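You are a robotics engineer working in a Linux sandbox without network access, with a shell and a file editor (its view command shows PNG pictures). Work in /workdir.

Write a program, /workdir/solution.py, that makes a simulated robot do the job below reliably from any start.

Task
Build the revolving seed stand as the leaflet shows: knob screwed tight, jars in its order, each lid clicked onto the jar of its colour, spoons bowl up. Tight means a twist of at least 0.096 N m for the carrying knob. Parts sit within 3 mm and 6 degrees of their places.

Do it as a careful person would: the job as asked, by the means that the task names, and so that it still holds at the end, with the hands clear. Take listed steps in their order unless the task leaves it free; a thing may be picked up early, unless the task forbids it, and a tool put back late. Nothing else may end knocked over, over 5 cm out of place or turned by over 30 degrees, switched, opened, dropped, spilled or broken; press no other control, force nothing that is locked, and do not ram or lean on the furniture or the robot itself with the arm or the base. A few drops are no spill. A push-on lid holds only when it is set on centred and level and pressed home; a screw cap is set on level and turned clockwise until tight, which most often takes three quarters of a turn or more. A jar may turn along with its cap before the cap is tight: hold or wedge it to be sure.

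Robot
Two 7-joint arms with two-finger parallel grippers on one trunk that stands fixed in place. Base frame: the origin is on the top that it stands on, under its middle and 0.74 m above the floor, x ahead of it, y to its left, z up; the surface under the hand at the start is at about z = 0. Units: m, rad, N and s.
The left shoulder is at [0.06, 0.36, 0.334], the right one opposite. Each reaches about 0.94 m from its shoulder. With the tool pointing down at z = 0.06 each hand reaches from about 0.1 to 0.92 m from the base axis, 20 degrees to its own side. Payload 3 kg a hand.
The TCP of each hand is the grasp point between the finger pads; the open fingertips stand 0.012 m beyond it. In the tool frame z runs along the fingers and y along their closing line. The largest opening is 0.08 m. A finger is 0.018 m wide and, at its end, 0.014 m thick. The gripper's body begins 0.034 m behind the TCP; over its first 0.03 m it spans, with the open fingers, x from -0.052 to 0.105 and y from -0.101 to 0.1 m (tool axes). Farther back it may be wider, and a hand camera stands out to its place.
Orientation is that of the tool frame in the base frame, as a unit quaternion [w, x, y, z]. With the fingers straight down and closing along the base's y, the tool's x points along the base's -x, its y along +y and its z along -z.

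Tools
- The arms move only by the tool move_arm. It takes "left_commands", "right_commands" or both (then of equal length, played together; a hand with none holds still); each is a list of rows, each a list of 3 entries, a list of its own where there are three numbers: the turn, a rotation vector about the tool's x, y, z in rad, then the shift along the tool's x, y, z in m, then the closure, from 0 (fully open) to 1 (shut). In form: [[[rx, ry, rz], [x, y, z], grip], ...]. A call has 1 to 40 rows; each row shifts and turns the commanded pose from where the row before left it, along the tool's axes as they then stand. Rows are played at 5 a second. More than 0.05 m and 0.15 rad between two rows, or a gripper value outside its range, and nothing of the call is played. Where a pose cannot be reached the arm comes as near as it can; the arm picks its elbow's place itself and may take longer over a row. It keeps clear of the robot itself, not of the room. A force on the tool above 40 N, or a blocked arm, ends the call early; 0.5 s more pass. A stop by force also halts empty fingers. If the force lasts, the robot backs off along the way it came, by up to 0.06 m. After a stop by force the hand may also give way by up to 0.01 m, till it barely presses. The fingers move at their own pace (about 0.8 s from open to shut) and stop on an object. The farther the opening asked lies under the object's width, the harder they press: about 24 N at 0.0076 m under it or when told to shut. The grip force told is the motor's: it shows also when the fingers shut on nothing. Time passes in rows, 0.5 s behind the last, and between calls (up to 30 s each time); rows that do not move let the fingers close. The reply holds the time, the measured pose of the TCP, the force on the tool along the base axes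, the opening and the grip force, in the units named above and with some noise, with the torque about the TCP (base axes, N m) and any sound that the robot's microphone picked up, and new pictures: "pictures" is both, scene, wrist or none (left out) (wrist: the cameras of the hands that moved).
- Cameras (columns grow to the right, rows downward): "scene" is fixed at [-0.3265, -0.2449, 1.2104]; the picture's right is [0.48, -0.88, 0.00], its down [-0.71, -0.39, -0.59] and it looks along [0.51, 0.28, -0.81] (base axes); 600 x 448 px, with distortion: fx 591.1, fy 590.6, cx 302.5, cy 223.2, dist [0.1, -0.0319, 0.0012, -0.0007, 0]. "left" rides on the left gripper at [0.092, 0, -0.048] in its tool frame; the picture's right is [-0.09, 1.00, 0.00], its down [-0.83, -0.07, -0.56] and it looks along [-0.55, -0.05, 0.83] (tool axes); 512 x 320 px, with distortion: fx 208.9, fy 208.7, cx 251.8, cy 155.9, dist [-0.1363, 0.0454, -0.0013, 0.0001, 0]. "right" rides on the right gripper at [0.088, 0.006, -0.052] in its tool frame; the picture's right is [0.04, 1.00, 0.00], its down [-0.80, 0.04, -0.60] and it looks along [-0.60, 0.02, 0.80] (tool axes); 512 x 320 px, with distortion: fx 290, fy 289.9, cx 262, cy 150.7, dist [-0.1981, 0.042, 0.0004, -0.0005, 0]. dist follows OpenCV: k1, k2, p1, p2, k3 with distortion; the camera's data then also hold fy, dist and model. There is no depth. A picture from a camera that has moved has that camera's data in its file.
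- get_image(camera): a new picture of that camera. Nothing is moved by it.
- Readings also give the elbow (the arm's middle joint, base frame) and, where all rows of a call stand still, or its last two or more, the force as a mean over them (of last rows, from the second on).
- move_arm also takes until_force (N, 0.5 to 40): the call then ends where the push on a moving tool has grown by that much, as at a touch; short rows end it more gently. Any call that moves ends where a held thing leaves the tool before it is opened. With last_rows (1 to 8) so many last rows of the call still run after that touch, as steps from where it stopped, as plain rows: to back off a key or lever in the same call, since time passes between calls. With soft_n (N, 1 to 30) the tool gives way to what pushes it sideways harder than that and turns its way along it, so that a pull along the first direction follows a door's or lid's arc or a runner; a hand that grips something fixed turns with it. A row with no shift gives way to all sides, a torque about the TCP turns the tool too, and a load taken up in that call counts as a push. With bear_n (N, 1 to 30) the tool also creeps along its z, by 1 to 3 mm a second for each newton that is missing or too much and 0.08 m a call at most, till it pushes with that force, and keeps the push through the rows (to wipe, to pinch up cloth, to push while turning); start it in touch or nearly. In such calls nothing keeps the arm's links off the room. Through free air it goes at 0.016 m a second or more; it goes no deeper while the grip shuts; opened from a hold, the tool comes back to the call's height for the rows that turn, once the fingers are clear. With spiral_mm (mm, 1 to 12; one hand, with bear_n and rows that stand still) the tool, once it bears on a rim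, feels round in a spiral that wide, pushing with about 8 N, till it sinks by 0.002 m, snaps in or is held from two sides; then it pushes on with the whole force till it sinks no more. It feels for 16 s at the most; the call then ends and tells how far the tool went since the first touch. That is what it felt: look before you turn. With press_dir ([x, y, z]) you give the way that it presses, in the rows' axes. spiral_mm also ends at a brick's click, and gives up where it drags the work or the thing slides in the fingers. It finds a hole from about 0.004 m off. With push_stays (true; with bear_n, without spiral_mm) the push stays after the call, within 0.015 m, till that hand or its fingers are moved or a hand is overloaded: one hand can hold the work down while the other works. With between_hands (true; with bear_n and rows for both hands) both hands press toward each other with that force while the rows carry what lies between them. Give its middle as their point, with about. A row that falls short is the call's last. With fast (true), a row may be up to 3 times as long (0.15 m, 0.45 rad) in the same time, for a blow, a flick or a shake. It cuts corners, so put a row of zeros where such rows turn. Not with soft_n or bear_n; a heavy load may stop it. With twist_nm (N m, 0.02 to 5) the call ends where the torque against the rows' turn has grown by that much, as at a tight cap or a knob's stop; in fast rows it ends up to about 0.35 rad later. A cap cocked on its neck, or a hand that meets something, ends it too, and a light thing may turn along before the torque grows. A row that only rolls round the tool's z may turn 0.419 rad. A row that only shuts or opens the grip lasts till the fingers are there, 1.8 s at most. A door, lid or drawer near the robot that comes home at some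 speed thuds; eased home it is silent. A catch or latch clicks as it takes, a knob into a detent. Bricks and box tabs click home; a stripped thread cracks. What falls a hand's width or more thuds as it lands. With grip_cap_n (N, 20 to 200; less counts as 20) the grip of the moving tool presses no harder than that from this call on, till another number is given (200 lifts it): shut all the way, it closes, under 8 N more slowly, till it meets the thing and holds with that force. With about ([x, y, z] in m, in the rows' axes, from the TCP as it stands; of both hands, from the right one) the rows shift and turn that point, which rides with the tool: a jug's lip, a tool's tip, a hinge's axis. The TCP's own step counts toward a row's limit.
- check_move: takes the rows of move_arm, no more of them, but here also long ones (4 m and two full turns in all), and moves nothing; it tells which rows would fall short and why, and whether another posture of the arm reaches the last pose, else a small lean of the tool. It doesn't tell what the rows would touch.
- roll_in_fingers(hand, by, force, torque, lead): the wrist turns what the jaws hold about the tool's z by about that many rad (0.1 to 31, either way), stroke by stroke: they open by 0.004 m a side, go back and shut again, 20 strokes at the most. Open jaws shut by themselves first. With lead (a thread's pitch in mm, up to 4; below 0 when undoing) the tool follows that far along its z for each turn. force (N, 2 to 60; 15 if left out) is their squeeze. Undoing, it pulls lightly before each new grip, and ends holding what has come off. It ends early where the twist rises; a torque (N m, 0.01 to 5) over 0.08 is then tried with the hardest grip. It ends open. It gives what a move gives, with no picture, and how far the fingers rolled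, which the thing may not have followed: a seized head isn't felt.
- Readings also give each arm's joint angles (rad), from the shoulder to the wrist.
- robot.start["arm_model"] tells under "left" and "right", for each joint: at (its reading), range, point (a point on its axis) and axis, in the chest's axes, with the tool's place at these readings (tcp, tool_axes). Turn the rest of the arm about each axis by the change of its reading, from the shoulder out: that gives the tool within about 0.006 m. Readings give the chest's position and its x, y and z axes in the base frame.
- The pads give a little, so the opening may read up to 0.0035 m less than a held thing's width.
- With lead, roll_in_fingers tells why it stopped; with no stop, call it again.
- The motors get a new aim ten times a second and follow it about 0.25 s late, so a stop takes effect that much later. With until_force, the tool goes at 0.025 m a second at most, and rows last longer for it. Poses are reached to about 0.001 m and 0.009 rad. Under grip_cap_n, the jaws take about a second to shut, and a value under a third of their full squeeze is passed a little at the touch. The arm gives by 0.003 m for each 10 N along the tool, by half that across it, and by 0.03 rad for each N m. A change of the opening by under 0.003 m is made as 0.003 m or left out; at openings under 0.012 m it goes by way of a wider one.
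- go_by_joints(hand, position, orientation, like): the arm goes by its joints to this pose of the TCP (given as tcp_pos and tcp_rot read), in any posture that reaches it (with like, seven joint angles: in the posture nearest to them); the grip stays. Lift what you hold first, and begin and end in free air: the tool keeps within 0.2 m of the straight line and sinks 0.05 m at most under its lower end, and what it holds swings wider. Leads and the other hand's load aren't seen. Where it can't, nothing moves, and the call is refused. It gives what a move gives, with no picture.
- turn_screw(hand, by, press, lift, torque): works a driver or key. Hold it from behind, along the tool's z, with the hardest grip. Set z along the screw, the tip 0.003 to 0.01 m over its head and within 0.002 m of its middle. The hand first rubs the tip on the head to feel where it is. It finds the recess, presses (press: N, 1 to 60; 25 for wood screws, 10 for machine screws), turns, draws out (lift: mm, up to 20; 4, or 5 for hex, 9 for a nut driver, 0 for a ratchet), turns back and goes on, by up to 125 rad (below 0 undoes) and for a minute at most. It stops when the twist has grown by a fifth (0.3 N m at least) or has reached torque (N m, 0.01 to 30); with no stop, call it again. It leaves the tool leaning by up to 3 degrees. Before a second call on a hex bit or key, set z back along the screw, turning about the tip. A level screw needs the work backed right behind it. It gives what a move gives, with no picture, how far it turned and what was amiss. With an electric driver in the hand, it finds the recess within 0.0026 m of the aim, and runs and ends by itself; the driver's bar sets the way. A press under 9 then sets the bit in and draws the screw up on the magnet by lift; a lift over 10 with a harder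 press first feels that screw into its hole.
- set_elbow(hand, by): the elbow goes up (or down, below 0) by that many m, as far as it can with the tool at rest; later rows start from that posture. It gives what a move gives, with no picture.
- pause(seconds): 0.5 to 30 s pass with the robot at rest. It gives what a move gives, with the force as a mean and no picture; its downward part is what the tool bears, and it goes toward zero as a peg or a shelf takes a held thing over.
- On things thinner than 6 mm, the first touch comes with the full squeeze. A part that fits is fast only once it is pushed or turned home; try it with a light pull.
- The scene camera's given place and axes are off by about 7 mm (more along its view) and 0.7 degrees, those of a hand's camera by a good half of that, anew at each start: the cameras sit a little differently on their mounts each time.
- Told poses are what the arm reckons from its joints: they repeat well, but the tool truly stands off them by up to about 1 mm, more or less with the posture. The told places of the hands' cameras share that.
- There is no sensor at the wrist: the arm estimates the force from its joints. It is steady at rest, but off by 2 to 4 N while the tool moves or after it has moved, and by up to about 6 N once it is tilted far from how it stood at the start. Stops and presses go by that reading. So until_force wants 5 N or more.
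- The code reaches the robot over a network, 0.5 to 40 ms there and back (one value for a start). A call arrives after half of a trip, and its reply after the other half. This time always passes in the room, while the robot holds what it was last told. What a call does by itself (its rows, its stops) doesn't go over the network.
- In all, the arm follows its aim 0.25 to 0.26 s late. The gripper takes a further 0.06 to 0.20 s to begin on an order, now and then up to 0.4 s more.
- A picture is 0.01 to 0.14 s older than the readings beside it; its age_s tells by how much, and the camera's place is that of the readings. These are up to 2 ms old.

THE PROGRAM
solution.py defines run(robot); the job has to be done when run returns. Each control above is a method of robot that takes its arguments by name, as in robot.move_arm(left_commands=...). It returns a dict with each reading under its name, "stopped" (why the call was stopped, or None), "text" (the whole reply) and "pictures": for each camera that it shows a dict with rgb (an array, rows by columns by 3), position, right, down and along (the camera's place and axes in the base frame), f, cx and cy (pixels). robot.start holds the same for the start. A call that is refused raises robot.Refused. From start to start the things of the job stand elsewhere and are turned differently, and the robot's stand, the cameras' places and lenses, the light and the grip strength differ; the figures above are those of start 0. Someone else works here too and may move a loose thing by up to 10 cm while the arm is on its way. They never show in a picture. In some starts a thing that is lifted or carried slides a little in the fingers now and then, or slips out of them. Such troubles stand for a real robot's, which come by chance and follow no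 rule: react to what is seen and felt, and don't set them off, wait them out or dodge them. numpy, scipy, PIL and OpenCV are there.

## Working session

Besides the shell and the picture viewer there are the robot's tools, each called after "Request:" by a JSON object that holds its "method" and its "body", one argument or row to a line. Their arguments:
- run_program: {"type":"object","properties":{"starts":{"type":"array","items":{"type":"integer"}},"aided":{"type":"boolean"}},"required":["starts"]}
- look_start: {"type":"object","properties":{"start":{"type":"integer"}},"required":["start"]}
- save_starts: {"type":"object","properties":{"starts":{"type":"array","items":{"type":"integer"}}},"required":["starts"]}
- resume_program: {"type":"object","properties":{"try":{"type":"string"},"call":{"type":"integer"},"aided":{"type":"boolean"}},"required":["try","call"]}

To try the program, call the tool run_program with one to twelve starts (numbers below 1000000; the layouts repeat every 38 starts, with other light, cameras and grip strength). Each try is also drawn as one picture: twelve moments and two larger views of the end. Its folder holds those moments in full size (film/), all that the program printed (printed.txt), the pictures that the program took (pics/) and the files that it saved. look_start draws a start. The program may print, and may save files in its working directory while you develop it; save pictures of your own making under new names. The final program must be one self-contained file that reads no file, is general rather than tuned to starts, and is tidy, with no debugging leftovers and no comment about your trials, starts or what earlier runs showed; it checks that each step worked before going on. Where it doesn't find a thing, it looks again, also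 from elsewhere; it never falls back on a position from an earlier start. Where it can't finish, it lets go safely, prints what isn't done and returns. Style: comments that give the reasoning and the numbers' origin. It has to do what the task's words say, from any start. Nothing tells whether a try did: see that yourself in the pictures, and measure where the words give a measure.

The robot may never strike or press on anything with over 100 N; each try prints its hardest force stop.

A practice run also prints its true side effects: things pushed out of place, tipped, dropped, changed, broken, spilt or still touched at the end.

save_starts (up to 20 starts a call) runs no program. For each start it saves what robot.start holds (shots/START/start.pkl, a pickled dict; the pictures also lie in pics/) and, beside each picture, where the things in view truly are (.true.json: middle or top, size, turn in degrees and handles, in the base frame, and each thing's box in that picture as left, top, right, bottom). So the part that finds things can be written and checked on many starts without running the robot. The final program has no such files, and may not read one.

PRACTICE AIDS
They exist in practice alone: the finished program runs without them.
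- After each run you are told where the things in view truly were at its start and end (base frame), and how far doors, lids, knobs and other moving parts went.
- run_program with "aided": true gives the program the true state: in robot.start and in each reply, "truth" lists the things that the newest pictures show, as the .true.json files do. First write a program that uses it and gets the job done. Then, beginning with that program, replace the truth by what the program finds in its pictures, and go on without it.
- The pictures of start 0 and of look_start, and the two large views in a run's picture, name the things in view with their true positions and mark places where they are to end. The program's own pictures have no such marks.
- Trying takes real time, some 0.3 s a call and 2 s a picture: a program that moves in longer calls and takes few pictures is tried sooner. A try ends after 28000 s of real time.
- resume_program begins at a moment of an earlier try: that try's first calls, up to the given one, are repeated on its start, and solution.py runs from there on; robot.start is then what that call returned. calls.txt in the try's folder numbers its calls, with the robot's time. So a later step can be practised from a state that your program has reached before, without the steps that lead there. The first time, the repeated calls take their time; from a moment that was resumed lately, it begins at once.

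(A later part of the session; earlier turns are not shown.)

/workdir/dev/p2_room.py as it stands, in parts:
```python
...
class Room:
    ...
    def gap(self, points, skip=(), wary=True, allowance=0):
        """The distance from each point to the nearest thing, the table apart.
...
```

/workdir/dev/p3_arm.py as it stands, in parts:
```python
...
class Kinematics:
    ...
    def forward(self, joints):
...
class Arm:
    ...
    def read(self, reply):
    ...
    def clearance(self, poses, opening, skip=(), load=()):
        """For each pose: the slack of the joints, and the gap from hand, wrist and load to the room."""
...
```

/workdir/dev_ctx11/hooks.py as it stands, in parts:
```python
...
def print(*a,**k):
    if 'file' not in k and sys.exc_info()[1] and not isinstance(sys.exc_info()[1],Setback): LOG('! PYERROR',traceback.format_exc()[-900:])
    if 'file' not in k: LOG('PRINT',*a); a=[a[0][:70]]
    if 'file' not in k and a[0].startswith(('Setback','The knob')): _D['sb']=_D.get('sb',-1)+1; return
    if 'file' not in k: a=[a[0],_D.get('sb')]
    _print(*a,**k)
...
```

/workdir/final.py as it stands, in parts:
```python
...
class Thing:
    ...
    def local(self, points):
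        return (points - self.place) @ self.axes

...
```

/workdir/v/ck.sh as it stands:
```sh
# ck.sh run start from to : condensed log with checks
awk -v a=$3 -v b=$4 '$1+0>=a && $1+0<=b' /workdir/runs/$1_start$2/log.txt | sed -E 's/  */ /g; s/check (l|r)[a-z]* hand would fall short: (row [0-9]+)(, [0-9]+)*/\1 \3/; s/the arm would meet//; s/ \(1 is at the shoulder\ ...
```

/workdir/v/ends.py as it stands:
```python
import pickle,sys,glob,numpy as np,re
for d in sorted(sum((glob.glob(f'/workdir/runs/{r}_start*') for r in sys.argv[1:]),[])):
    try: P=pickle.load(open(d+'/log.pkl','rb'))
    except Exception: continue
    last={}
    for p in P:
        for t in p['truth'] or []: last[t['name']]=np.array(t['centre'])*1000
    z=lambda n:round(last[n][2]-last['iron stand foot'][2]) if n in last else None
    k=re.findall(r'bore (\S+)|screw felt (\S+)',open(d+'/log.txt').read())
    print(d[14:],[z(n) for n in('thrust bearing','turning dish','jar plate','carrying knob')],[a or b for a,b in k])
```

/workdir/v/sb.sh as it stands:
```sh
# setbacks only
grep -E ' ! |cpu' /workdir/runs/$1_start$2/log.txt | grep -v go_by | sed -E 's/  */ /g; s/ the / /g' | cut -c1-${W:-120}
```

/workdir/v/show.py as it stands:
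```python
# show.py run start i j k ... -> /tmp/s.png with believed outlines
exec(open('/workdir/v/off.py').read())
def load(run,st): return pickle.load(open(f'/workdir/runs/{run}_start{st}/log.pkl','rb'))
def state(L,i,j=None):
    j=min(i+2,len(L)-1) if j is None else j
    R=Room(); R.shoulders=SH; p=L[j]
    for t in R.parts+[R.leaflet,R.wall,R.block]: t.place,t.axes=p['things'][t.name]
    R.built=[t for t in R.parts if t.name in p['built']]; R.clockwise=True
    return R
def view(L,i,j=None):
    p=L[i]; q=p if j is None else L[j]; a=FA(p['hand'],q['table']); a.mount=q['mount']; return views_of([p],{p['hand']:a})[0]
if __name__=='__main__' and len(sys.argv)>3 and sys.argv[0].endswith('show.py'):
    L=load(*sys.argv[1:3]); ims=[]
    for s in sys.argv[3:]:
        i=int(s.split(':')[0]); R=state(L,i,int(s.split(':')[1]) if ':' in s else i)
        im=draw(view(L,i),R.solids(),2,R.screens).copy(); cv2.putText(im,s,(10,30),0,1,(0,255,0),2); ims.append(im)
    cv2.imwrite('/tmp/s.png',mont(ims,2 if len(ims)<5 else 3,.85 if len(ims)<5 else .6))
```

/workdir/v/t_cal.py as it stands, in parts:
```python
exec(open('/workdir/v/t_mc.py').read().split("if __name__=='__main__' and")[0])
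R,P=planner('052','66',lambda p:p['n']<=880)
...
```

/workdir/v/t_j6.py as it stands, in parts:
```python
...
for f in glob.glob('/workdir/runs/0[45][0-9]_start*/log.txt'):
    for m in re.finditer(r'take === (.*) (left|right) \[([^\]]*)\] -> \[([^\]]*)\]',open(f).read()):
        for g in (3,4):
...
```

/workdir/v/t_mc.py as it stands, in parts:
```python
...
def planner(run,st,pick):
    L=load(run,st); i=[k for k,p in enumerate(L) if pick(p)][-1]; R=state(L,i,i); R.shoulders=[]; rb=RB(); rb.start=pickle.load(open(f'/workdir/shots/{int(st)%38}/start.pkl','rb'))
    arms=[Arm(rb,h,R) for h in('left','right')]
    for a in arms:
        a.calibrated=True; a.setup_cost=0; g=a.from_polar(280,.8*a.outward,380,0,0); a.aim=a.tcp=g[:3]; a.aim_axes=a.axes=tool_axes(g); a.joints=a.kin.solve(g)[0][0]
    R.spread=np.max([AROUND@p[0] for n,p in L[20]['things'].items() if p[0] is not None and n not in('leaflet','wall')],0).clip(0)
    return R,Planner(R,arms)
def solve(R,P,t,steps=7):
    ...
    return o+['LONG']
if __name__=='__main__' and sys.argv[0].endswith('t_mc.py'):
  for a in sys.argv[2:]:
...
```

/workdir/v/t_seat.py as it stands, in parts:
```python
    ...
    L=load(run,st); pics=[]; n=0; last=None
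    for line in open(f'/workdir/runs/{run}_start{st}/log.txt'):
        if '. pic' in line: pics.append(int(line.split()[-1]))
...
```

Request:
{"method": "run_program", "body": {
  "starts": [66,70,71,78,84,85,86,87,88,89,90,91],
  "aided": true
}}

```text
start 66: the program ran to its end; ended at 1661 s after 1508 calls; force stops 0; side effects: none; picture: runs/054_start66/film.png
truly, at the start (base frame, m): iron stand foot middle [0.319, 0.107, 0.039], turned -111.0 degrees; thrust bearing middle [0.374, -0.016, -0.002], turned -97.0 degrees; turning dish middle [0.342, 0.273, 0.002], turned 84.0 degrees; spacer sleeve middle [0.223, 0.151, 0.001], turned -109.0 degrees; jar plate middle [0.467, 0.503, 0.003], turned 164.0 degrees; green seed jar middle [0.179, -0.252, 0.024], turned 155.0 degrees; yellow seed jar middle [-0.001, 0.185, 0.024], turned 141.0 degrees; pink seed jar middle [0.2, -0.029, 0.024], turned -136.0 degrees; seed spoon middle [0.293, -0.094, 0.052], turned -131.0 degrees; seed spoon middle [0.257, -0.128, 0.052], turned -137.0 degrees; seed spoon middle [0.217, -0.146, 0.052], turned -121.0 degrees; carrying knob middle [0.43, 0.154, 0.007], turned -175.0 degrees; green jar lid middle [0.159, 0.146, -0.001], turned 50.0 degrees; yellow jar lid middle [0.084, -0.127, -0.001], turned 42.0 degrees; pink jar lid middle [0.517, 0.211, -0.001], turned -24.0 degrees; leaflet middle [0.554, -0.055, 0.126], turned -125.0 degrees
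truly, at the end (base frame, m): iron stand foot middle [0.318, 0.108, 0.039], turned -112.0 degrees; turning dish middle [0.318, 0.107, 0.028], turned 48.0 degrees; jar plate middle [0.318, 0.107, 0.062], turned 85.0 degrees; green seed jar middle [0.335, 0.069, 0.054], turned 80.0 degrees; yellow seed jar middle [0.342, 0.142, 0.054], turned -88.0 degrees; pink seed jar middle [0.276, 0.111, 0.054], turned 98.0 degrees; seed spoon middle [0.372, 0.103, 0.074], turned 2.0 degrees; seed spoon middle [0.287, 0.062, 0.074], turned -126.0 degrees; seed spoon middle [0.296, 0.157, 0.074], turned -68.0 degrees; carrying knob middle [0.318, 0.108, 0.102], turned 33.0 degrees; green jar lid middle [0.335, 0.069, 0.084], turned -5.0 degrees; yellow jar lid middle [0.342, 0.142, 0.084], turned 118.0 degrees; pink jar lid middle [0.276, 0.111, 0.084], turned 171.0 degrees; steel canister lid middle [0.275, -0.512, 0.093], turned 125.0 degrees; steel canister middle [0.275, -0.513, 0.046], turned 125.0 degrees
The stand is built. 0

start 70: the program ran to its end; ended at 1723 s after 1924 calls; force stops 0; side effects: none; picture: runs/054_start70/film.png
truly, at the start (base frame, m): iron stand foot middle [0.365, 0.084, 0.039], turned -107.0 degrees; thrust bearing middle [0.067, -0.09, -0.002], turned -172.0 degrees; turning dish middle [0.295, 0.423, 0.002], turned -106.0 degrees; spacer sleeve middle [0.215, 0.149, 0.001], turned 178.0 degrees; jar plate middle [0.475, 0.209, 0.003], turned 147.0 degrees; green seed jar middle [0.469, 0.044, 0.024], turned -25.0 degrees; yellow seed jar middle [0.259, -0.286, 0.024], turned 143.0 degrees; pink seed jar middle [0.282, 0.185, 0.024], turned 27.0 degrees; seed spoon middle [0.266, -0.038, 0.052], turned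 -117.0 degrees; seed spoon middle [0.241, -0.083, 0.052], turned -145.0 degrees; seed spoon middle [0.222, -0.128, 0.052], turned -117.0 degrees; carrying knob middle [0.112, 0.086, 0.007], turned 84.0 degrees; green jar lid middle [0.335, -0.167, -0.001], turned -134.0 degrees; yellow jar lid middle [-0.047, -0.082, -0.001], turned -127.0 degrees; pink jar lid middle [0.18, 0.191, -0.001], turned 28.0 degrees; leaflet middle [0.576, -0.066, 0.126], turned -121.0 degrees
truly, at the end (base frame, m): iron stand foot middle [0.365, 0.084, 0.039], turned -107.0 degrees; turning dish middle [0.365, 0.084, 0.028], turned -69.0 degrees; jar plate middle [0.365, 0.085, 0.062], turned 115.0 degrees; green seed jar middle [0.4, 0.06, 0.054], turned -15.0 degrees; yellow seed jar middle [0.369, 0.127, 0.054], turned -127.0 degrees; pink seed jar middle [0.326, 0.066, 0.054], turned -105.0 degrees; seed spoon middle [0.32, 0.115, 0.074], turned 152.0 degrees; seed spoon middle [0.36, 0.03, 0.074], turned 92.0 degrees; seed spoon middle [0.414, 0.107, 0.074], turned 20.0 degrees; carrying knob middle [0.365, 0.084, 0.102], turned -67.0 degrees; green jar lid middle [0.4, 0.06, 0.083], turned -175.0 degrees; yellow jar lid middle [0.369, 0.127, 0.083], turned -133.0 degrees; pink jar lid middle [0.326, 0.066, 0.083], turned 137.0 degrees; steel canister lid middle [0.339, -0.519, 0.093], turned 162.0 degrees; steel canister middle [0.338, -0.52, 0.046], turned 162.0 degrees
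The stand is built. 1

start 71: the program ran to its end; ended at 1490 s after 1706 calls; force stops 0; side effects: none; picture: runs/054_start71/film.png
truly, at the start (base frame, m): iron stand foot middle [0.35, 0.075, 0.043], turned -97.0 degrees; thrust bearing middle [0.215, -0.053, 0.003], turned 8.0 degrees; turning dish middle [0.475, 0.449, 0.007], turned 168.0 degrees; spacer sleeve middle [0.23, 0.155, 0.005], turned 96.0 degrees; jar plate middle [0.399, 0.238, 0.008], turned -116.0 degrees; green seed jar middle [0.257, -0.219, 0.029], turned 94.0 degrees; yellow seed jar middle [0.166, -0.234, 0.029], turned 105.0 degrees; pink seed jar middle [0.459, 0.048, 0.029], turned 119.0 degrees; seed spoon middle [0.395, -0.098, 0.057], turned -90.0 degrees; seed spoon middle [0.395, -0.148, 0.057], turned -90.0 degrees; seed spoon middle [0.392, -0.198, 0.057], turned -123.0 degrees; carrying knob middle [0.171, 0.033, 0.012], turned -14.0 degrees; green jar lid middle [0.304, -0.022, 0.004], turned -3.0 degrees; yellow jar lid middle [0.145, -0.096, 0.004], turned -56.0 degrees; pink jar lid middle [0.3, 0.317, 0.004], turned 31.0 degrees; spoon block middle [0.394, -0.147, 0.014], turned -90.0 degrees
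truly, at the end (base frame, m): iron stand foot middle [0.35, 0.075, 0.043], turned -97.0 degrees; turning dish middle [0.35, 0.075, 0.033], turned 111.0 degrees; jar plate middle [0.35, 0.075, 0.067], turned 173.0 degrees; green seed jar middle [0.345, 0.033, 0.059], turned 40.0 degrees; yellow seed jar middle [0.39, 0.091, 0.059], turned 88.0 degrees; pink seed jar middle [0.316, 0.1, 0.059], turned -113.0 degrees; seed spoon middle [0.394, 0.042, 0.079], turned -44.0 degrees; seed spoon middle [0.356, 0.129, 0.079], turned 76.0 degrees; seed spoon middle [0.301, 0.054, 0.079], turned -141.0 degrees; carrying knob middle [0.35, 0.075, 0.107], turned 11.0 degrees; green jar lid middle [0.345, 0.033, 0.088], turned 35.0 degrees; yellow jar lid middle [0.39, 0.091, 0.088], turned 43.0 degrees; pink jar lid middle [0.316, 0.1, 0.088], turned 166.0 degrees; steel canister lid middle [0.525, -0.491, 0.098], turned 135.0 degrees; steel canister middle [0.525, -0.491, 0.051], turned 135.0 degrees
The stand is built. 0

start 78: the program ran to its end; ended at 2062 s after 2465 calls; force stops 0; side effects: none; picture: runs/054_start78/film.png
truly, at the start (base frame, m): iron stand foot middle [0.322, 0.093, 0.038], turned -16.0 degrees; thrust bearing middle [0.181, -0.228, -0.002], turned -15.0 degrees; turning dish middle [0.499, 0.251, 0.002], turned -23.0 degrees; spacer sleeve middle [0.18, 0.151, 0.0], turned -77.0 degrees; jar plate middle [0.624, 0.414, 0.003], turned -126.0 degrees; green seed jar middle [0.076, -0.115, 0.024], turned -155.0 degrees; yellow seed jar middle [0.074, -0.19, 0.024], turned 82.0 degrees; pink seed jar middle [0.172, -0.041, 0.024], turned 97.0 degrees; seed spoon middle [0.413, -0.044, 0.052], turned -127.0 degrees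; seed spoon middle [0.383, -0.084, 0.052], turned -127.0 degrees; seed spoon middle [0.353, -0.124, 0.052], turned -127.0 degrees; carrying knob middle [0.15, 0.044, 0.007], turned -24.0 degrees; green jar lid middle [0.423, 0.467, -0.001], turned 108.0 degrees; yellow jar lid middle [0.245, 0.275, -0.001], turned -91.0 degrees; pink jar lid middle [0.231, -0.102, -0.001], turned 18.0 degrees; leaflet middle [0.59, -0.056, 0.125], turned -125.0 degrees
truly, at the end (base frame, m): iron stand foot middle [0.258, 0.155, 0.038], turned -16.0 degrees; turning dish middle [0.258, 0.155, 0.028], turned -74.0 degrees; jar plate middle [0.258, 0.155, 0.062], turned 167.0 degrees; green seed jar middle [0.248, 0.114, 0.054], turned 105.0 degrees; yellow seed jar middle [0.299, 0.167, 0.054], turned -1.0 degrees; pink seed jar middle [0.227, 0.184, 0.054], turned -171.0 degrees; seed spoon middle [0.299, 0.118, 0.074], turned -37.0 degrees; seed spoon middle [0.27, 0.208, 0.074], turned 87.0 degrees; seed spoon middle [0.206, 0.14, 0.074], turned -154.0 degrees; carrying knob middle [0.258, 0.155, 0.102], turned -157.0 degrees; green jar lid middle [0.248, 0.114, 0.083], turned 43.0 degrees; yellow jar lid middle [0.299, 0.167, 0.083], turned -119.0 degrees; pink jar lid middle [0.227, 0.184, 0.083], turned 26.0 degrees; steel canister lid middle [0.343, -0.49, 0.093], turned 98.0 degrees; steel canister middle [0.342, -0.49, 0.046], turned 98.0 degrees
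The stand is built. 2

start 84: the program ran to its end; ended at 1704 s after 1685 calls; force stops 0; side effects: none; picture: runs/054_start84/film.png
truly, at the start (base frame, m): iron stand foot middle [0.345, 0.078, 0.036], turned -169.0 degrees; thrust bearing middle [0.42, -0.099, -0.004], turned -135.0 degrees; turning dish middle [0.468, 0.271, 0.0], turned 95.0 degrees; spacer sleeve middle [0.217, 0.114, -0.002], turned -55.0 degrees; jar plate middle [0.277, 0.343, 0.001], turned -80.0 degrees; green seed jar middle [0.184, -0.364, 0.022], turned 71.0 degrees; yellow seed jar middle [0.16, -0.002, 0.022], turned -129.0 degrees; pink seed jar middle [0.284, -0.306, 0.022], turned 90.0 degrees; seed spoon middle [0.446, -0.211, 0.05], turned -101.0 degrees; seed spoon middle [0.437, -0.26, 0.05], turned -120.0 degrees; seed spoon middle [0.428, -0.309, 0.05], turned -101.0 degrees; carrying knob middle [0.25, -0.067, 0.005], turned 164.0 degrees; green jar lid middle [0.333, -0.165, -0.003], turned 125.0 degrees; yellow jar lid middle [0.052, -0.222, -0.003], turned -35.0 degrees; pink jar lid middle [0.516, -0.274, -0.003], turned -60.0 degrees; steel canister lid middle [0.638, -0.521, 0.091], turned -173.0 degrees
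truly, at the end (base frame, m): turning dish middle [0.345, 0.077, 0.026], turned -158.0 degrees; jar plate middle [0.344, 0.077, 0.06], turned -5.0 degrees; green seed jar middle [0.349, 0.12, 0.052], turned -144.0 degrees; yellow seed jar middle [0.306, 0.06, 0.052], turned 130.0 degrees; pink seed jar middle [0.38, 0.052, 0.052], turned 53.0 degrees; seed spoon middle [0.34, 0.024, 0.072], turned -86.0 degrees; seed spoon middle [0.393, 0.1, 0.072], turned 39.0 degrees; seed spoon middle [0.3, 0.108, 0.072], turned 155.0 degrees; carrying knob middle [0.345, 0.077, 0.1], turned 60.0 degrees; green jar lid middle [0.349, 0.12, 0.081], turned -125.0 degrees; yellow jar lid middle [0.306, 0.06, 0.081], turned 118.0 degrees; pink jar lid middle [0.38, 0.052, 0.081], turned 60.0 degrees
The stand is built. 1

start 85: the program ran to its end; ended at 2294 s after 2218 calls; force stops 0; side effects: none; picture: runs/054_start85/film.png
truly, at the start (base frame, m): iron stand foot middle [0.343, -0.115, 0.043], turned -100.0 degrees; thrust bearing middle [0.067, -0.076, 0.003], turned -32.0 degrees; turning dish middle [0.362, 0.38, 0.007], turned -113.0 degrees; spacer sleeve middle [0.301, -0.363, 0.005], turned -58.0 degrees; jar plate middle [0.322, 0.071, 0.008], turned 77.0 degrees; green seed jar middle [0.183, -0.091, 0.029], turned 75.0 degrees; yellow seed jar middle [0.217, -0.223, 0.029], turned -104.0 degrees; pink seed jar middle [0.397, -0.463, 0.029], turned -111.0 degrees; seed spoon middle [0.434, -0.277, 0.057], turned -92.0 degrees; seed spoon middle [0.433, -0.323, 0.056], turned -49.0 degrees; seed spoon middle [0.431, -0.377, 0.057], turned -92.0 degrees; carrying knob middle [0.328, -0.22, 0.012], turned -12.0 degrees; green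 jar lid middle [0.487, 0.092, 0.004], turned 142.0 degrees; yellow jar lid middle [0.458, -0.145, 0.004], turned -74.0 degrees; pink jar lid middle [0.24, -0.124, 0.004], turned 51.0 degrees; leaflet middle [0.63, -0.101, 0.13], turned -97.0 degrees
truly, at the end (base frame, m): turning dish middle [0.343, -0.116, 0.033], turned -57.0 degrees; jar plate middle [0.343, -0.115, 0.067], turned 58.0 degrees; green seed jar middle [0.381, -0.096, 0.059], turned -116.0 degrees; yellow seed jar middle [0.308, -0.093, 0.059], turned -2.0 degrees; pink seed jar middle [0.342, -0.158, 0.059], turned -148.0 degrees; seed spoon middle [0.344, -0.061, 0.079], turned -93.0 degrees; seed spoon middle [0.389, -0.144, 0.079], turned 151.0 degrees; seed spoon middle [0.295, -0.14, 0.079], turned 133.0 degrees; carrying knob middle [0.343, -0.115, 0.107], turned -44.0 degrees; green jar lid middle [0.381, -0.096, 0.088], turned -160.0 degrees; yellow jar lid middle [0.308, -0.093, 0.088], turned 63.0 degrees; pink jar lid middle [0.342, -0.158, 0.088], turned -52.0 degrees; steel canister lid middle [0.589, -0.618, 0.098], turned 158.0 degrees
The stand is built. 5

start 86: the program ran to its end; ended at 2043 s after 2261 calls; force stops 0; side effects: none; picture: runs/054_start86/film.png
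truly, at the start (base frame, m): iron stand foot middle [0.409, 0.069, 0.043], turned 179.0 degrees; thrust bearing middle [0.315, 0.127, 0.003], turned 18.0 degrees; turning dish middle [0.237, 0.428, 0.007], turned -86.0 degrees; spacer sleeve middle [0.113, 0.045, 0.005], turned -96.0 degrees; jar plate middle [0.484, 0.254, 0.008], turned 42.0 degrees; green seed jar middle [0.15, -0.166, 0.029], turned 92.0 degrees; yellow seed jar middle [0.281, -0.172, 0.029], turned 126.0 degrees; pink seed jar middle [0.323, -0.022, 0.029], turned 145.0 degrees; seed spoon middle [0.486, -0.094, 0.057], turned -104.0 degrees; seed spoon middle [0.474, -0.143, 0.057], turned -104.0 degrees; seed spoon middle [0.461, -0.19, 0.057], turned -113.0 degrees; carrying knob middle [0.385, -0.088, 0.012], turned -103.0 degrees; green jar lid middle [0.143, 0.171, 0.004], turned -171.0 degrees; yellow jar lid middle [0.227, -0.343, 0.004], turned 37.0 degrees; pink jar lid middle [0.6, 0.322, 0.004], turned 55.0 degrees; leaflet middle [0.661, 0.025, 0.13], turned -96.0 degrees
truly, at the end (base frame, m): turning dish middle [0.409, 0.159, 0.033], turned -35.0 degrees; jar plate middle [0.41, 0.159, 0.067], turned 36.0 degrees; green seed jar middle [0.452, 0.164, 0.059], turned 114.0 degrees; yellow seed jar middle [0.385, 0.194, 0.059], turned -134.0 degrees; pink seed jar middle [0.393, 0.12, 0.059], turned 50.0 degrees; seed spoon middle [0.431, 0.209, 0.079], turned 68.0 degrees; seed spoon middle [0.442, 0.116, 0.079], turned -54.0 degrees; seed spoon middle [0.356, 0.154, 0.079], turned 9.0 degrees; carrying knob middle [0.409, 0.159, 0.107], turned 127.0 degrees; green jar lid middle [0.452, 0.164, 0.088], turned -164.0 degrees; yellow jar lid middle [0.385, 0.194, 0.088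], turned 164.0 degrees; pink jar lid middle [0.393, 0.12, 0.088], turned -118.0 degrees
The stand is built. 3

start 87: the program ran to its end; ended at 2282 s after 2528 calls; force stops 0; side effects: none; picture: runs/054_start87/film.png
truly, at the start (base frame, m): iron stand foot middle [0.33, 0.189, 0.036], turned -84.0 degrees; thrust bearing middle [0.279, 0.037, -0.004], turned 34.0 degrees; turning dish middle [0.298, 0.669, 0.0], turned -103.0 degrees; spacer sleeve middle [0.166, 0.081, -0.002], turned 139.0 degrees; jar plate middle [0.324, 0.431, 0.001], turned -25.0 degrees; green seed jar middle [0.112, -0.15, 0.022], turned 146.0 degrees; yellow seed jar middle [0.53, -0.117, 0.022], turned -19.0 degrees; pink seed jar middle [0.261, -0.025, 0.022], turned 155.0 degrees; seed spoon middle [0.389, 0.031, 0.05], turned -89.0 degrees; seed spoon middle [0.39, -0.019, 0.05], turned -89.0 degrees; seed spoon middle [0.391, -0.069, 0.05], turned -89.0 degrees; carrying knob middle [0.441, 0.108, 0.005], turned -176.0 degrees; green jar lid middle [0.405, -0.175, -0.003], turned 110.0 degrees; yellow jar lid middle [0.181, 0.212, -0.003], turned 161.0 degrees; pink jar lid middle [0.196, 0.283, -0.003], turned -19.0 degrees; steel canister lid middle [0.608, -0.343, 0.091], turned -165.0 degrees
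truly, at the end (base frame, m): iron stand foot middle [0.328, 0.19, 0.036], turned -84.0 degrees; turning dish middle [0.328, 0.19, 0.026], turned -38.0 degrees; jar plate middle [0.328, 0.19, 0.06], turned -103.0 degrees; green seed jar middle [0.298, 0.159, 0.052], turned 14.0 degrees; yellow seed jar middle [0.369, 0.18, 0.052], turned 148.0 degrees; pink seed jar middle [0.315, 0.231, 0.052], turned -126.0 degrees; seed spoon middle [0.275, 0.202, 0.072], turned 172.0 degrees; seed spoon middle [0.365, 0.229, 0.072], turned 48.0 degrees; seed spoon middle [0.345, 0.138, 0.072], turned -68.0 degrees; carrying knob middle [0.328, 0.19, 0.1], turned -19.0 degrees; green jar lid middle [0.298, 0.159, 0.081], turned 29.0 degrees; yellow jar lid middle [0.369, 0.18, 0.081], turned 161.0 degrees; pink jar lid middle [0.315, 0.231, 0.081], turned 129.0 degrees
The stand is built. 4

start 88: the program ran to its end; ended at 1597 s after 1583 calls; force stops 0; side effects: none; picture: runs/054_start88/film.png
truly, at the start (base frame, m): iron stand foot middle [0.383, 0.08, 0.036], turned -1.0 degrees; thrust bearing middle [0.118, 0.093, -0.004], turned -175.0 degrees; turning dish middle [0.233, 0.42, 0.0], turned -86.0 degrees; spacer sleeve middle [0.508, 0.195, -0.002], turned -51.0 degrees; jar plate middle [0.407, 0.293, 0.001], turned -94.0 degrees; green seed jar middle [0.245, 0.09, 0.022], turned -66.0 degrees; yellow seed jar middle [0.153, -0.23, 0.022], turned -3.0 degrees; pink seed jar middle [0.489, 0.121, 0.022], turned 129.0 degrees; seed spoon middle [0.425, -0.102, 0.05], turned -99.0 degrees; seed spoon middle [0.413, -0.152, 0.05], turned -142.0 degrees; seed spoon middle [0.408, -0.201, 0.05], turned -99.0 degrees; carrying knob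 middle [0.452, 0.415, 0.005], turned 27.0 degrees; green jar lid middle [0.171, 0.204, -0.003], turned 11.0 degrees; yellow jar lid middle [0.327, -0.115, -0.003], turned 8.0 degrees; pink jar lid middle [0.122, -0.048, -0.003], turned -128.0 degrees; spoon block middle [0.415, -0.15, 0.007], turned -100.0 degrees
truly, at the end (base frame, m): iron stand foot middle [0.383, 0.079, 0.036], turned -1.0 degrees; turning dish middle [0.383, 0.079, 0.026], turned -40.0 degrees; jar plate middle [0.383, 0.079, 0.06], turned -93.0 degrees; green seed jar middle [0.425, 0.076, 0.052], turned -102.0 degrees; yellow seed jar middle [0.364, 0.117, 0.052], turned 94.0 degrees; pink seed jar middle [0.359, 0.043, 0.052], turned 3.0 degrees; seed spoon middle [0.412, 0.124, 0.072], turned 64.0 degrees; seed spoon middle [0.407, 0.03, 0.072], turned 132.0 degrees; seed spoon middle [0.328, 0.082, 0.072], turned 165.0 degrees; carrying knob middle [0.383, 0.079, 0.1], turned 39.0 degrees; green jar lid middle [0.425, 0.076, 0.081], turned 5.0 degrees; yellow jar lid middle [0.364, 0.117, 0.081], turned 4.0 degrees; pink jar lid middle [0.359, 0.043, 0.081], turned 101.0 degrees; steel canister lid middle [0.589, -0.444, 0.091], turned 176.0 degrees
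The stand is built. 1

start 89: the program ran to its end; ended at 2063 s after 2095 calls; force stops 0; side effects: none; picture: runs/054_start89/film.png
truly, at the start (base frame, m): iron stand foot middle [0.136, 0.071, 0.039], turned -134.0 degrees; thrust bearing middle [0.241, -0.086, -0.002], turned 12.0 degrees; turning dish middle [0.318, 0.302, 0.002], turned -81.0 degrees; spacer sleeve middle [0.326, -0.237, 0.001], turned -130.0 degrees; jar plate middle [0.349, 0.076, 0.003], turned -146.0 degrees; green seed jar middle [0.225, -0.396, 0.024], turned 106.0 degrees; yellow seed jar middle [0.425, -0.219, 0.024], turned 53.0 degrees; pink seed jar middle [0.472, -0.446, 0.024], turned 158.0 degrees; seed spoon middle [0.492, -0.212, 0.052], turned -71.0 degrees; seed spoon middle [0.508, -0.259, 0.052], turned -71.0 degrees; seed spoon middle [0.524, -0.306, 0.052], turned -71.0 degrees; carrying knob middle [0.408, -0.136, 0.007], turned -89.0 degrees; green jar lid middle [0.324, -0.162, -0.001], turned -155.0 degrees; pink jar lid middle [0.376, -0.067, -0.001], turned -171.0 degrees; leaflet middle [0.617, -0.03, 0.126], turned -81.0 degrees; spoon block middle [0.506, -0.259, 0.009], turned -71.0 degrees
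truly, at the end (base frame, m): iron stand foot middle [0.38, -0.341, 0.039], turned 150.0 degrees; turning dish middle [0.38, -0.342, 0.028], turned -98.0 degrees; jar plate middle [0.38, -0.341, 0.062], turned -160.0 degrees; green seed jar middle [0.395, -0.382, 0.054], turned 55.0 degrees; yellow seed jar middle [0.408, -0.309, 0.054], turned -17.0 degrees; pink seed jar middle [0.338, -0.334, 0.054], turned 72.0 degrees; seed spoon middle [0.346, -0.384, 0.074], turned 79.0 degrees; seed spoon middle [0.434, -0.35, 0.074], turned 148.0 degrees; seed spoon middle [0.361, -0.29, 0.074], turned 123.0 degrees; carrying knob middle [0.38, -0.341, 0.102], turned 49.0 degrees; green jar lid middle [0.395, -0.382, 0.083], turned 99.0 degrees; yellow jar lid middle [0.408, -0.309, 0.083], turned -33.0 degrees; pink jar lid middle [0.338, -0.334, 0.083], turned 102.0 degrees
The stand is built. 3

start 90: the program ran to its end; ended at 1714 s after 1628 calls; force stops 0; side effects: none; picture: runs/054_start90/film.png
truly, at the start (base frame, m): iron stand foot middle [0.313, 0.12, 0.036], turned -61.0 degrees; thrust bearing middle [0.444, 0.056, -0.004], turned 135.0 degrees; spacer sleeve middle [0.224, 0.3, -0.002], turned -82.0 degrees; jar plate middle [0.39, 0.334, 0.001], turned 109.0 degrees; green seed jar middle [0.338, -0.135, 0.022], turned -126.0 degrees; yellow seed jar middle [0.131, 0.011, 0.022], turned 129.0 degrees; pink seed jar middle [0.33, -0.052, 0.022], turned 45.0 degrees; seed spoon middle [0.46, -0.024, 0.05], turned -81.0 degrees; seed spoon middle [0.468, -0.073, 0.05], turned -81.0 degrees; seed spoon middle [0.476, -0.123, 0.05], turned -81.0 degrees; carrying knob middle [0.215, 0.375, 0.005], turned 23.0 degrees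; green jar lid middle [0.122, 0.138, -0.003], turned 157.0 degrees; yellow jar lid middle [0.461, 0.464, -0.003], turned 48.0 degrees; pink jar lid middle [0.382, -0.256, -0.003], turned -41.0 degrees; leaflet middle [0.637, 0.131, 0.123], turned -95.0 degrees; spoon block middle [0.466, -0.073, 0.007], turned -81.0 degrees
truly, at the end (base frame, m): turning dish middle [0.313, 0.121, 0.026], turned 142.0 degrees; jar plate middle [0.313, 0.121, 0.06], turned 95.0 degrees; green seed jar middle [0.337, 0.086, 0.052], turned -134.0 degrees; yellow seed jar middle [0.331, 0.16, 0.052], turned 150.0 degrees; pink seed jar middle [0.271, 0.117, 0.052], turned 176.0 degrees; seed spoon middle [0.29, 0.072, 0.072], turned -124.0 degrees; seed spoon middle [0.282, 0.165, 0.072], turned 117.0 degrees; seed spoon middle [0.367, 0.126, 0.072], turned 20.0 degrees; carrying knob middle [0.313, 0.121, 0.1], turned 114.0 degrees; green jar lid middle [0.337, 0.086, 0.081], turned 80.0 degrees; yellow jar lid middle [0.331, 0.16, 0.081], turned 60.0 degrees; pink jar lid middle [0.271, 0.117, 0.081], turned 60.0 degrees
The stand is built. 1

start 91: the program ran to its end; ended at 1575 s after 1714 calls; force stops 1, the hardest at 40 N; side effects: none; picture: runs/054_start91/film.png
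truly, at the start (base frame, m): iron stand foot middle [0.424, 0.045, 0.04], turned -124.0 degrees; thrust bearing middle [0.251, 0.024, 0.0], turned 23.0 degrees; turning dish middle [0.362, 0.294, 0.004], turned -107.0 degrees; spacer sleeve middle [0.295, 0.024, 0.002], turned -169.0 degrees; jar plate middle [0.544, 0.406, 0.005], turned 166.0 degrees; green seed jar middle [0.208, -0.033, 0.026], turned 116.0 degrees; yellow seed jar middle [0.12, -0.092, 0.026], turned -107.0 degrees; pink seed jar middle [0.248, 0.139, 0.026], turned 109.0 degrees; seed spoon middle [0.379, -0.101, 0.054], turned -100.0 degrees; seed spoon middle [0.371, -0.15, 0.054], turned -100.0 degrees; seed spoon middle [0.362, -0.199, 0.054], turned -100.0 degrees; carrying knob middle [0.474, 0.166, 0.009], turned -109.0 degrees; green jar lid middle [0.237, -0.291, 0.001], turned 54.0 degrees; yellow jar lid middle [0.3, -0.103, 0.001], turned -45.0 degrees; pink jar lid middle [0.145, 0.264, 0.001], turned -43.0 degrees; steel canister lid middle [0.506, -0.496, 0.095], turned -160.0 degrees
truly, at the end (base frame, m): iron stand foot middle [0.424, 0.045, 0.04], turned -125.0 degrees; turning dish middle [0.424, 0.044, 0.03], turned -85.0 degrees; jar plate middle [0.425, 0.045, 0.064], turned 97.0 degrees; green seed jar middle [0.45, 0.011, 0.056], turned 90.0 degrees; yellow seed jar middle [0.441, 0.084, 0.056], turned -35.0 degrees; pink seed jar middle [0.382, 0.039, 0.056], turned -43.0 degrees; seed spoon middle [0.478, 0.052, 0.076], turned 9.0 degrees; seed spoon middle [0.404, -0.004, 0.076], turned -106.0 degrees; seed spoon middle [0.391, 0.088, 0.076], turned 104.0 degrees; carrying knob middle [0.424, 0.045, 0.104], turned 154.0 degrees; green jar lid middle [0.45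, 0.011, 0.085], turned -41.0 degrees; yellow jar lid middle [0.441, 0.084, 0.085], turned 13.0 degrees; pink jar lid middle [0.382, 0.039, 0.085], turned 164.0 degrees; steel canister lid middle [0.506, -0.496, 0.095], turned -160.0 degrees; steel canister middle [0.506, -0.496, 0.048], turned -160.0 degrees
The stand is built. 0
```

```bash
cd /workdir; python3 v/ends.py 054 | cut -c1-120; grep -c leant runs/054*/log.txt | grep -v ":0"; for s in 66 70 71 78 84 85 86 87 88 89 90 91; do echo "== $s strokes $(grep -c twist_nm runs/054_start$s/log.txt) $(grep -o 'it bore.*' runs/054_start$s/log.txt) joints $(grep -c go_by runs/054_start$s/log.txt)"; W=125 sh v/sb.sh 054 $s; done
```

```text
054_start66 [-25, -11, 23, 63] ['0.24', '0.0']
054_start70 [-25, -11, 23, 63] ['0.16', '0.2']
054_start71 [-24, -10, 24, 64] ['0.25', '0.0']
054_start78 [-24, -10, 24, 64] ['0.16', '0.0']
054_start84 [-24, -10, 24, 64] ['0.23', '0.0']
054_start85 [-24, -10, 24, 64] ['0.23', '0.0']
054_start86 [-24, -10, 24, 64] ['0.27', '0.0']
054_start87 [-24, -10, 24, 64] ['0.21', '0.0']
054_start88 [-24, -10, 24, 64] ['0.22', '0.3']
054_start89 [-25, -11, 23, 63] ['0.18', '0.0']
054_start90 [-24, -10, 24, 64] ['0.17', '0.1']
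054_start91 [-24, -10, 24, 64] ['0.31', '0.1']
runs/054_start78/log.txt:4
== 66 strokes 13 it bore 0.24 N m. joints 5
1508 1660.8 < cpu 309
== 70 strokes 13 it bore 0.16 N m. joints 14
 588 493.4 ! see_part knob isn't where it was score 0.01 knob[119.9 117. 11.9]t86.0 err[ -2.3 -85.5 0.2]T85
1924 1722.6 < cpu 272
== 71 strokes 12 it bore 0.25 N m. joints 6
1706 1490.1 < cpu 220
== 78 strokes 15 it bore 0.16 N m. joints 12
 703 570.9 ! advance knob slipped out of fingers score 0.63 knob[546.4 300.6 11.9]t86.0 err[-0.7 -0.9 0.2]T86
1316 1189.5 ! approach yellow jar slipped out of fingers score 0.45 yellow jar[ 74.1 -192.7 -0. ]t0.0 err[ 0.1 -2.7 0.3]T0
2465 2061.6 < cpu 386
== 84 strokes 13 it bore 0.23 N m. joints 3
1130 1105.0 ! see_part green lid isn't where it was score 0.01 green lid[ 331.7 -157.1 -0. ]t0.0 err[75.7 60.9 0.2]T0
1685 1703.7 < cpu 237
== 85 strokes 16 it bore 0.23 N m. joints 6
 321 368.1 ! drive_home bearing isn't home score 0.76 bearing[ 343.1 -114.8 20.3]t2.8 err[-0.2 0.2 1.2]T0
 764 700.6 ! set_down yellow jar slipped out of fingers score 0.59 yellow jar[ 217.4 -222.4 0. ]t0.0 err[ 0.4 0.6 -0.1]T0
 857 799.5 ! set_down knob slipped out of fingers score 0.56 knob[ 356.3 -226.3 11.9]t86.0 err[ 0.1 -0.2 -0.2]T86
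1104 1079.6 ! see_part knob isn't where it was score -0.0 knob[358.7 113.4 -0. ]t0.0 err[ 63.7 101.4 15.1]T86
1491 1555.6 ! start green jar met something over its seat score 0.62 green jar[407.5 -75.9 164.3]t29.9 err[13.3 8.1 14.1]T3
2218 2293.9 < cpu 373
== 86 strokes 15 it bore 0.27 N m. joints 4
 311 299.8 ! take fingers missed sleeve score 0.39 sleeve[113.1 45. 0. ]t0.0 err[ 29.1 -65. 0.1]T0
 859 708.6 ! set_down left arm finds no clear way score 0.52 knob[ 369.2 -316.6 11.9]t86.0 err[0.7 0.9 0.2]T85
1197 911.5 ! set_down left arm finds no clear way score 0.53 knob[ 388.1 -353.9 11.9]t86.0 err[-0.1 -1.1 0.2]T85
2261 2043.0 < cpu 317
== 87 strokes 14 it bore 0.21 N m. joints 7
1037 1039.6 ! approach yellow jar slipped out of fingers score 0.46 yellow jar[ 529.8 -118.3 0. ]t0.0 err[-0.2 -1.3 0.1]T0
1263 1219.0 ! set_down yellow jar slipped out of fingers score 0.49 yellow jar[215.6 -84.7 21. ]t90.0 err[-1.7 -8.9 1.1]T90
1633 1555.7 ! approach pink lid slipped out of fingers score 0.62 pink lid[ 333.5 -191.5 0. ]t0.0 err[ 0.5 -0.5 0.1]T0
1899 1735.5 ! set_down left arm finds no clear way score 0.6 pink lid[ 327.6 -186.1 23.3]t90.0 err[2.4 1. 0.3]T92
2528 2282.1 < cpu 372
== 88 strokes 12 it bore 0.22 N m. joints 2
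 327 340.8 ! see_part plate isn't where it was score 0.06 plate[405.7 296. 0. ]t0.0 err[63.7 -9. 0.2]T0
1583 1596.6 < cpu 212
== 89 strokes 15 it bore 0.18 N m. joints 10
 151 179.2 ! see_part bearing isn't where it was score -0.01 bearing[242.2 -86.3 0. ]t0.0 err[72.2 69.7 0.7]T0
1230 1294.6 ! approach left arm finds no clear way score 0.6 pink lid[377.4 -67.1 -0. ]t0.0 err[ 1.4 -0.1 0.8]T0
2095 2063.1 < cpu 270
== 90 strokes 14 it bore 0.17 N m. joints 8
 169 196.4 ! drive_home bearing isn't home score 0.74 bearing[312.6 120.6 20.4]t3.7 err[-0.7 -0.4 0.5]T2
1619 1713.5 < cpu 244
== 91 strokes 15 it bore 0.31 N m. joints 2
1714 1575.1 < cpu 228
```

```bash
cd /workdir; grep -B3 leant runs/054_start78/log.txt | sed -E 's/  */ /g' | cut -c1-230; cat v/ends.py | head -20; sh v/ck.sh 054 86 780 866 | grep -v "^ *[0-9]* [0-9.]* [lr] ," | cut -c1-150 | tail -22;  sh v/ck.sh 054 86 845 859 | cut -c1-120 | head -12
```

```text
 805 673.4 . r 36 [404.1 -70.7 167.7] F [ 3. -1. 1.] M 0.13 w 28.8 24.7 
 806 680.9 . r 35 [502.2 282.4 75.2] F [-0. 0. 2.] M 0.14 w 28.8 25.2 
 807 681.6 . r 1 [503.9 281.9 75.2] F [ 0. -0. 2.] M 0.17 w 28.8 25.0 
 808 683.4 . r 6 {'until_force': 7} [502.5 284.8 49.8] F [-1. 1. 2.] M 0.06 w 28.8 25.0 the right forearm leant on something, up to 19 N
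 809 685.3 . r 7 {'until_force': 7} [503.8 287.6 46.9] F [0. 2. 2.] M -0.05 w 28.8 25.2 the right forearm leant on something, up to 41 N | hardest press of base, trunk or arm so far: 41 N
 810 686.5 . r 1 [503.4 288.3 46.8] F [0. 2. 1.] M -0.09 w 46.8 0.1 the right forearm leant on something, up to 44 N | hardest press of base, trunk or arm so far: 44 N
 811 687.6 . r 3 [503.3 281.7 70.8] F [-1. 0. 1.] M 0.09 w 46.8 0.2 the right forearm leant on something, up to 43 N | hardest press of base, trunk or arm so far: 44 N
import pickle,sys,glob,numpy as np,re
for d in sorted(sum((glob.glob(f'/workdir/runs/{r}_start*') for r in sys.argv[1:]),[])):
    try: P=pickle.load(open(d+'/log.pkl','rb'))
    except Exception: continue
    last={}
    for p in P:
        for t in p['truth'] or []: last[t['name']]=np.array(t['centre'])*1000
    z=lambda n:round(last[n][2]-last['iron stand foot'][2]) if n in last else None
    k=re.findall(r'bore (\S+)|screw felt (\S+)',open(d+'/log.txt').read())
    print(d[14:],[z(n) for n in('thrust bearing','turning dish','jar plate','carrying knob')],[a or b for a,b in k])
 840 679.4 > take === knob left [ 382. -272.9 16.2 -1.9 -0.4] -> [ 372. -288. 47.2 -3.7 1.1] seat=False
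 842 694.7 . l 30 [ 380.9 -231.6 378.9] F [ 1. 1. -0.] M 0.03 w 46.9 0.1 
 843 701.0 . l 29 [ 348.6 -263.4 76. ] F [ 2. -0. 2.] M 0.13 w 46.9 0.1 
 844 701.0 . pic 73
 846 702.1 . l 2 [ 381.8 -273.3 75.7] F [1. 2. 2.] M 0.04 w 46.9 0.1 
 847 702.1 . pic 74
 847 702.1 < see_part 0.52 knob[ 369.2 -316.6 11.9]t86.0 err[0.7 0.9 0.2]T85
 848 703.0 . l 1 [ 383.8 -271.4 67.3] F [ 1. -1. 3.] M 0.04 w 46.9 0.1 
 849 705.7 . l 11 {uf7} [ 383.5 -271.7 14.6] F [ 3. -0. 1.] M 0.0 w 46.9 0.0 
 850 706.9 . l 1 [ 383.3 -271.8 14.4] F [ 3. -0. 1.] M 0.02 w 28.7 35.2 
 851 708.6 . l 6 [ 383.4 -271.6 49.3] F [ 2. 2. -0.] M -0.22 w 28.7 34.9 
 859 708.6 ! set_down the left arm finds no clear way score 0.52 knob[ 369.2 -316.6 11.9]t86.0 err[0.7 0.9 0.2]T85
 859 708.6 PRINT Setback: the left arm finds no clear way.
 860 711.3 . l 6 [ 383.6 -271.1 79. ] F [ 1. 0. -0.] M -0.02 w 28.7 35.1 
 862 712.3 . l 2 [ 382.9 -271.5 74.9] F [0. 0. 0.] M 0.08 w 28.7 35.0 
 863 715.2 . l 12 {uf7} [ 383.2 -271.7 20.5] F [-0. 1. 2.] M 0.21 w 28.7 34.7 
 864 716.8 . l 5 {uf7} [ 383.5 -271.7 14.1] F [2. 1. 4.] M 0.04 w 28.7 35.1 
 865 717.7 . l 1 [ 383.6 -271.8 13.2] F [ 2. -0. 2.] M -0.14 w 46.7 0.1 
 866 719.5 . l 6 [ 383.3 -271.7 73.6] F [ 0. -1. -2.] M -0.08 w 46.7 0.0 
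 846 702.1 . l 2 [ 381.8 -273.3 75.7] F [1. 2. 2.] M 0.04 w 46.9 0.1 
 847 702.1 . pic 74
 847 702.1 < see_part 0.52 knob[ 369.2 -316.6 11.9]t86.0 err[0.7 0.9 0.2]T85
 848 703.0 . l 1 [ 383.8 -271.4 67.3] F [ 1. -1. 3.] M 0.04 w 46.9 0.1 
 849 705.7 . l 11 {uf7} [ 383.5 -271.7 14.6] F [ 3. -0. 1.] M 0.0 w 46.9 0.0 
 850 706.9 . l 1 [ 383.3 -271.8 14.4] F [ 3. -0. 1.] M 0.02 w 28.7 35.2 
 851 708.6 . l 6 [ 383.4 -271.6 49.3] F [ 2. 2. -0.] M -0.22 w 28.7 34.9 
 852 708.6 l , 24 (row 16:  the other arm; short by 0.001 0.105 NO
 853 708.6 l , 24 (row 16:  the other arm; short by 0.001 0.105 NO
 854 708.6 l , 25 (row 16:  the other arm; short by 0.001 0.122 NO
 855 708.6 l , 27 (row 16:  the other arm; short by 0.001 0.105 NO
 856 708.6 l , 21 (row 14:  the other arm; short by 0.004 0.122 NO
```

```bash
cd /workdir; sh v/ck.sh 054 78 770 800 | grep "take" | cut -c1-150;  sh v/ck.sh 054 78 811 830 | cut -c1-150 | head; cat > v/t_x.py <<'E'
exec(open('/workdir/v/t_mc.py').read().split("if __name__=='__main__' and")[0])
R,P=planner('054','78',lambda p:p['n']<=800); a=P.arms[1]
import re
m=[l for l in open('/workdir/runs/054_start78/log.txt') if 'take ===' in re.sub(' +',' ',l) and int(l.split()[0])<806][-1]
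d=np.array(re.findall(r'\[([^\]]*)\]',m)[1].split(),float); print(d)
j,s,pts=a.kin.solve(d); print(j.round(2),pts[0].round(), R.gap(pts[0]).round(), a.clearance(d,46,[R.knob]))
print(R.foot.place,R.leaflet.place,R.leaflet.yaw,R.leaflet.local(pts[0]).round(),[ (t.name,t.place.round()) for t in R.spoons])
E
OMP_NUM_THREADS=1 python3 v/t_x.py
```

```text
 790 635.1 > take === knob right [501.9 288.6 16.2 0.2 -0.4] -> [504. 282. 47.2 3.1 1.1] seat=False
 811 687.6 . r 3 [503.3 281.7 70.8] F [-1. 0. 1.] M 0.09 w 46.8 0.2 the right forearm leant on something, up to 43 N | hardest press of base, trunk or
 813 694.0 . r 26 [ 294.3 -206.1 372.7] F [ 3. -2. 2.] M 0.28 w 46.8 0.2 hardest press of base, trunk or arm so far: 44 N
 814 699.6 . r 25 [ 255.1 -560.2 373.7] F [ 3. 1. -0.] M 0.19 w 46.8 0.0 hardest press of base, trunk or arm so far: 44 N
 816 703.2 . r 15 [ 221.5 -107.2 373.7] F [ 3. 1. -1.] M 0.28 w 46.8 0.0 hardest press of base, trunk or arm so far: 44 N
 817 703.9 . r 1 [ 221.8 -107.5 373.7] F [ 3. 1. -1.] M 0.28 w 46.8 0.1 hardest press of base, trunk or arm so far: 44 N
 818 709.2 ! go_by_joints right [-1.3 1.07 2.51 2.65 -0.55 1.48 0.55] clock: 709.2
 819 712.8 ! go_by_joints right [ 0.97 -0.84 0.02 2.69 0.02 1.29 -0.02] clock: 712.8
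 824 721.3 . l 28 [469.4 323.7 132.3] F [-2. 2. 0.] M 0.1 w 79.9 0.1 hardest press of base, trunk or arm so far: 44 N
 825 721.3 . pic 70
 827 722.7 . l 4 [540.4 252.3 131.8] F [-1. 2. -1.] M -0.09 w 79.9 0.1 hardest press of base, trunk or arm so far: 44 N
[504.  282.   47.2   3.1   1.1]
[[ 1.12  1.09  0.    1.28 -1.5   0.96 -0.89]] [[  60. -360.  334.]
 [  60. -360.  334.]
 [ 182. -108.  481.]
 [ 199.  -74.  408.]
 [ 342.  220.  190.]
 [ 342.  220.  190.]
 [ 415.  286.   93.]] [  0.   0. 219. 242. 131. 131.  99.] (array([0.64]), array([21.21]))
[320.63  93.12   1.56] [ 456.39 -115.19   -0.01] -0.607549553254223 [[-186. -428.  334.]
 [-186. -428.  334.]
 [-229. -151.  481.]
 [-235. -113.  408.]
 [-285.  210.  190.]
 [-285.  210.  190.]
 [-263.  305.   93.]] [('spoon 1', array([381., -85.,   8.])), ('spoon 2', array([411., -44.,   8.])), ('spoon 3', array([ 351., -126.,    8.]))]
```

```bash
cd /workdir; cat > v/t_x.py <<'E'
exec(open('/workdir/v/t_mc.py').read().split("if __name__=='__main__' and")[0])
import re
for run,st,n,k,side in (('054','78',806,1,1),('052','71',809,0,0),('045','9',2115,1,1),('045','9',2268,1,1),('045','11',607,1,0)):
    try: R,P=planner(run,st,lambda p:p['n']<=n)
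    except Exception as e: print(run,st,e); continue
    a=P.arms[side]
    m=[l for l in open(f'/workdir/runs/{run}_start{st}/log.txt') if 'take ===' in re.sub(' +',' ',l) and int(l.split()[0])<n][-1]
    d=np.array(re.findall(r'\[([^\]]*)\]',m)[k].split(),float)
    j,s,pts=a.kin.solve(d); ax=a.kin.forward(j)[3][0,5]*np.sign(a.kin.axes[5,1])
    print(run,st,d,j.round(2),'wrist',pts[0,5].round(),'side',ax.round(2),[R.gap(pts[0,5]+s*85*ax,[R.knob]).round() for s in(0,1,-1)],'foot',R.foot.place.round())
E
OMP_NUM_THREADS=1 python3 v/t_x.py
```

```text
054 78 [504.  282.   47.2   3.1   1.1] [[ 1.12  1.09  0.    1.28 -1.5   0.96 -0.89]] wrist [342. 220. 190.] side [-0.38 -0.61 -0.69] [np.float64(131.0), np.float64(55.0), np.float64(212.0)] foot [321.  93.   2.]
052 71 [463.3 333.4  16.3  -2.4   0.8] [[ 0.22  0.41  0.    2.59 -2.05  0.73 -0.17]] wrist [388. 285. 223.] side [ 0.75 -0.64  0.12] [np.float64(211.0), np.float64(181.0), np.float64(151.0)] foot [349.  75.   0.]
045 9 [333.  114.   16.3   1.6  -0.5] [[ 1.12  0.6   0.    2.15  1.82  0.23 -2.26]] wrist [267.  62. 225.] side [0.61 0.7  0.37] [np.float64(165.0), np.float64(175.0), np.float64(162.0)] foot [ 343. -118.    1.]
045 9 [339.  117.   16.3   1.6  -0.5] [[ 1.11  0.61  0.    2.13  1.79  0.23 -2.23]] wrist [271.  63. 224.] side [0.59 0.71 0.38] [np.float64(161.0), np.float64(175.0), np.float64(159.0)] foot [ 342. -118.    1.]
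045 11 [ 300.  -147.    48.3   -1.8   -0.8] [[ 1.08  0.53  0.    2.21  1.99  0.55 -2.61]] wrist [278. -44. 247.] side [-0.76  0.54 -0.36] [np.float64(172.0), np.float64(158.0), np.float64(173.0)] foot [332. 188.  -1.]
```

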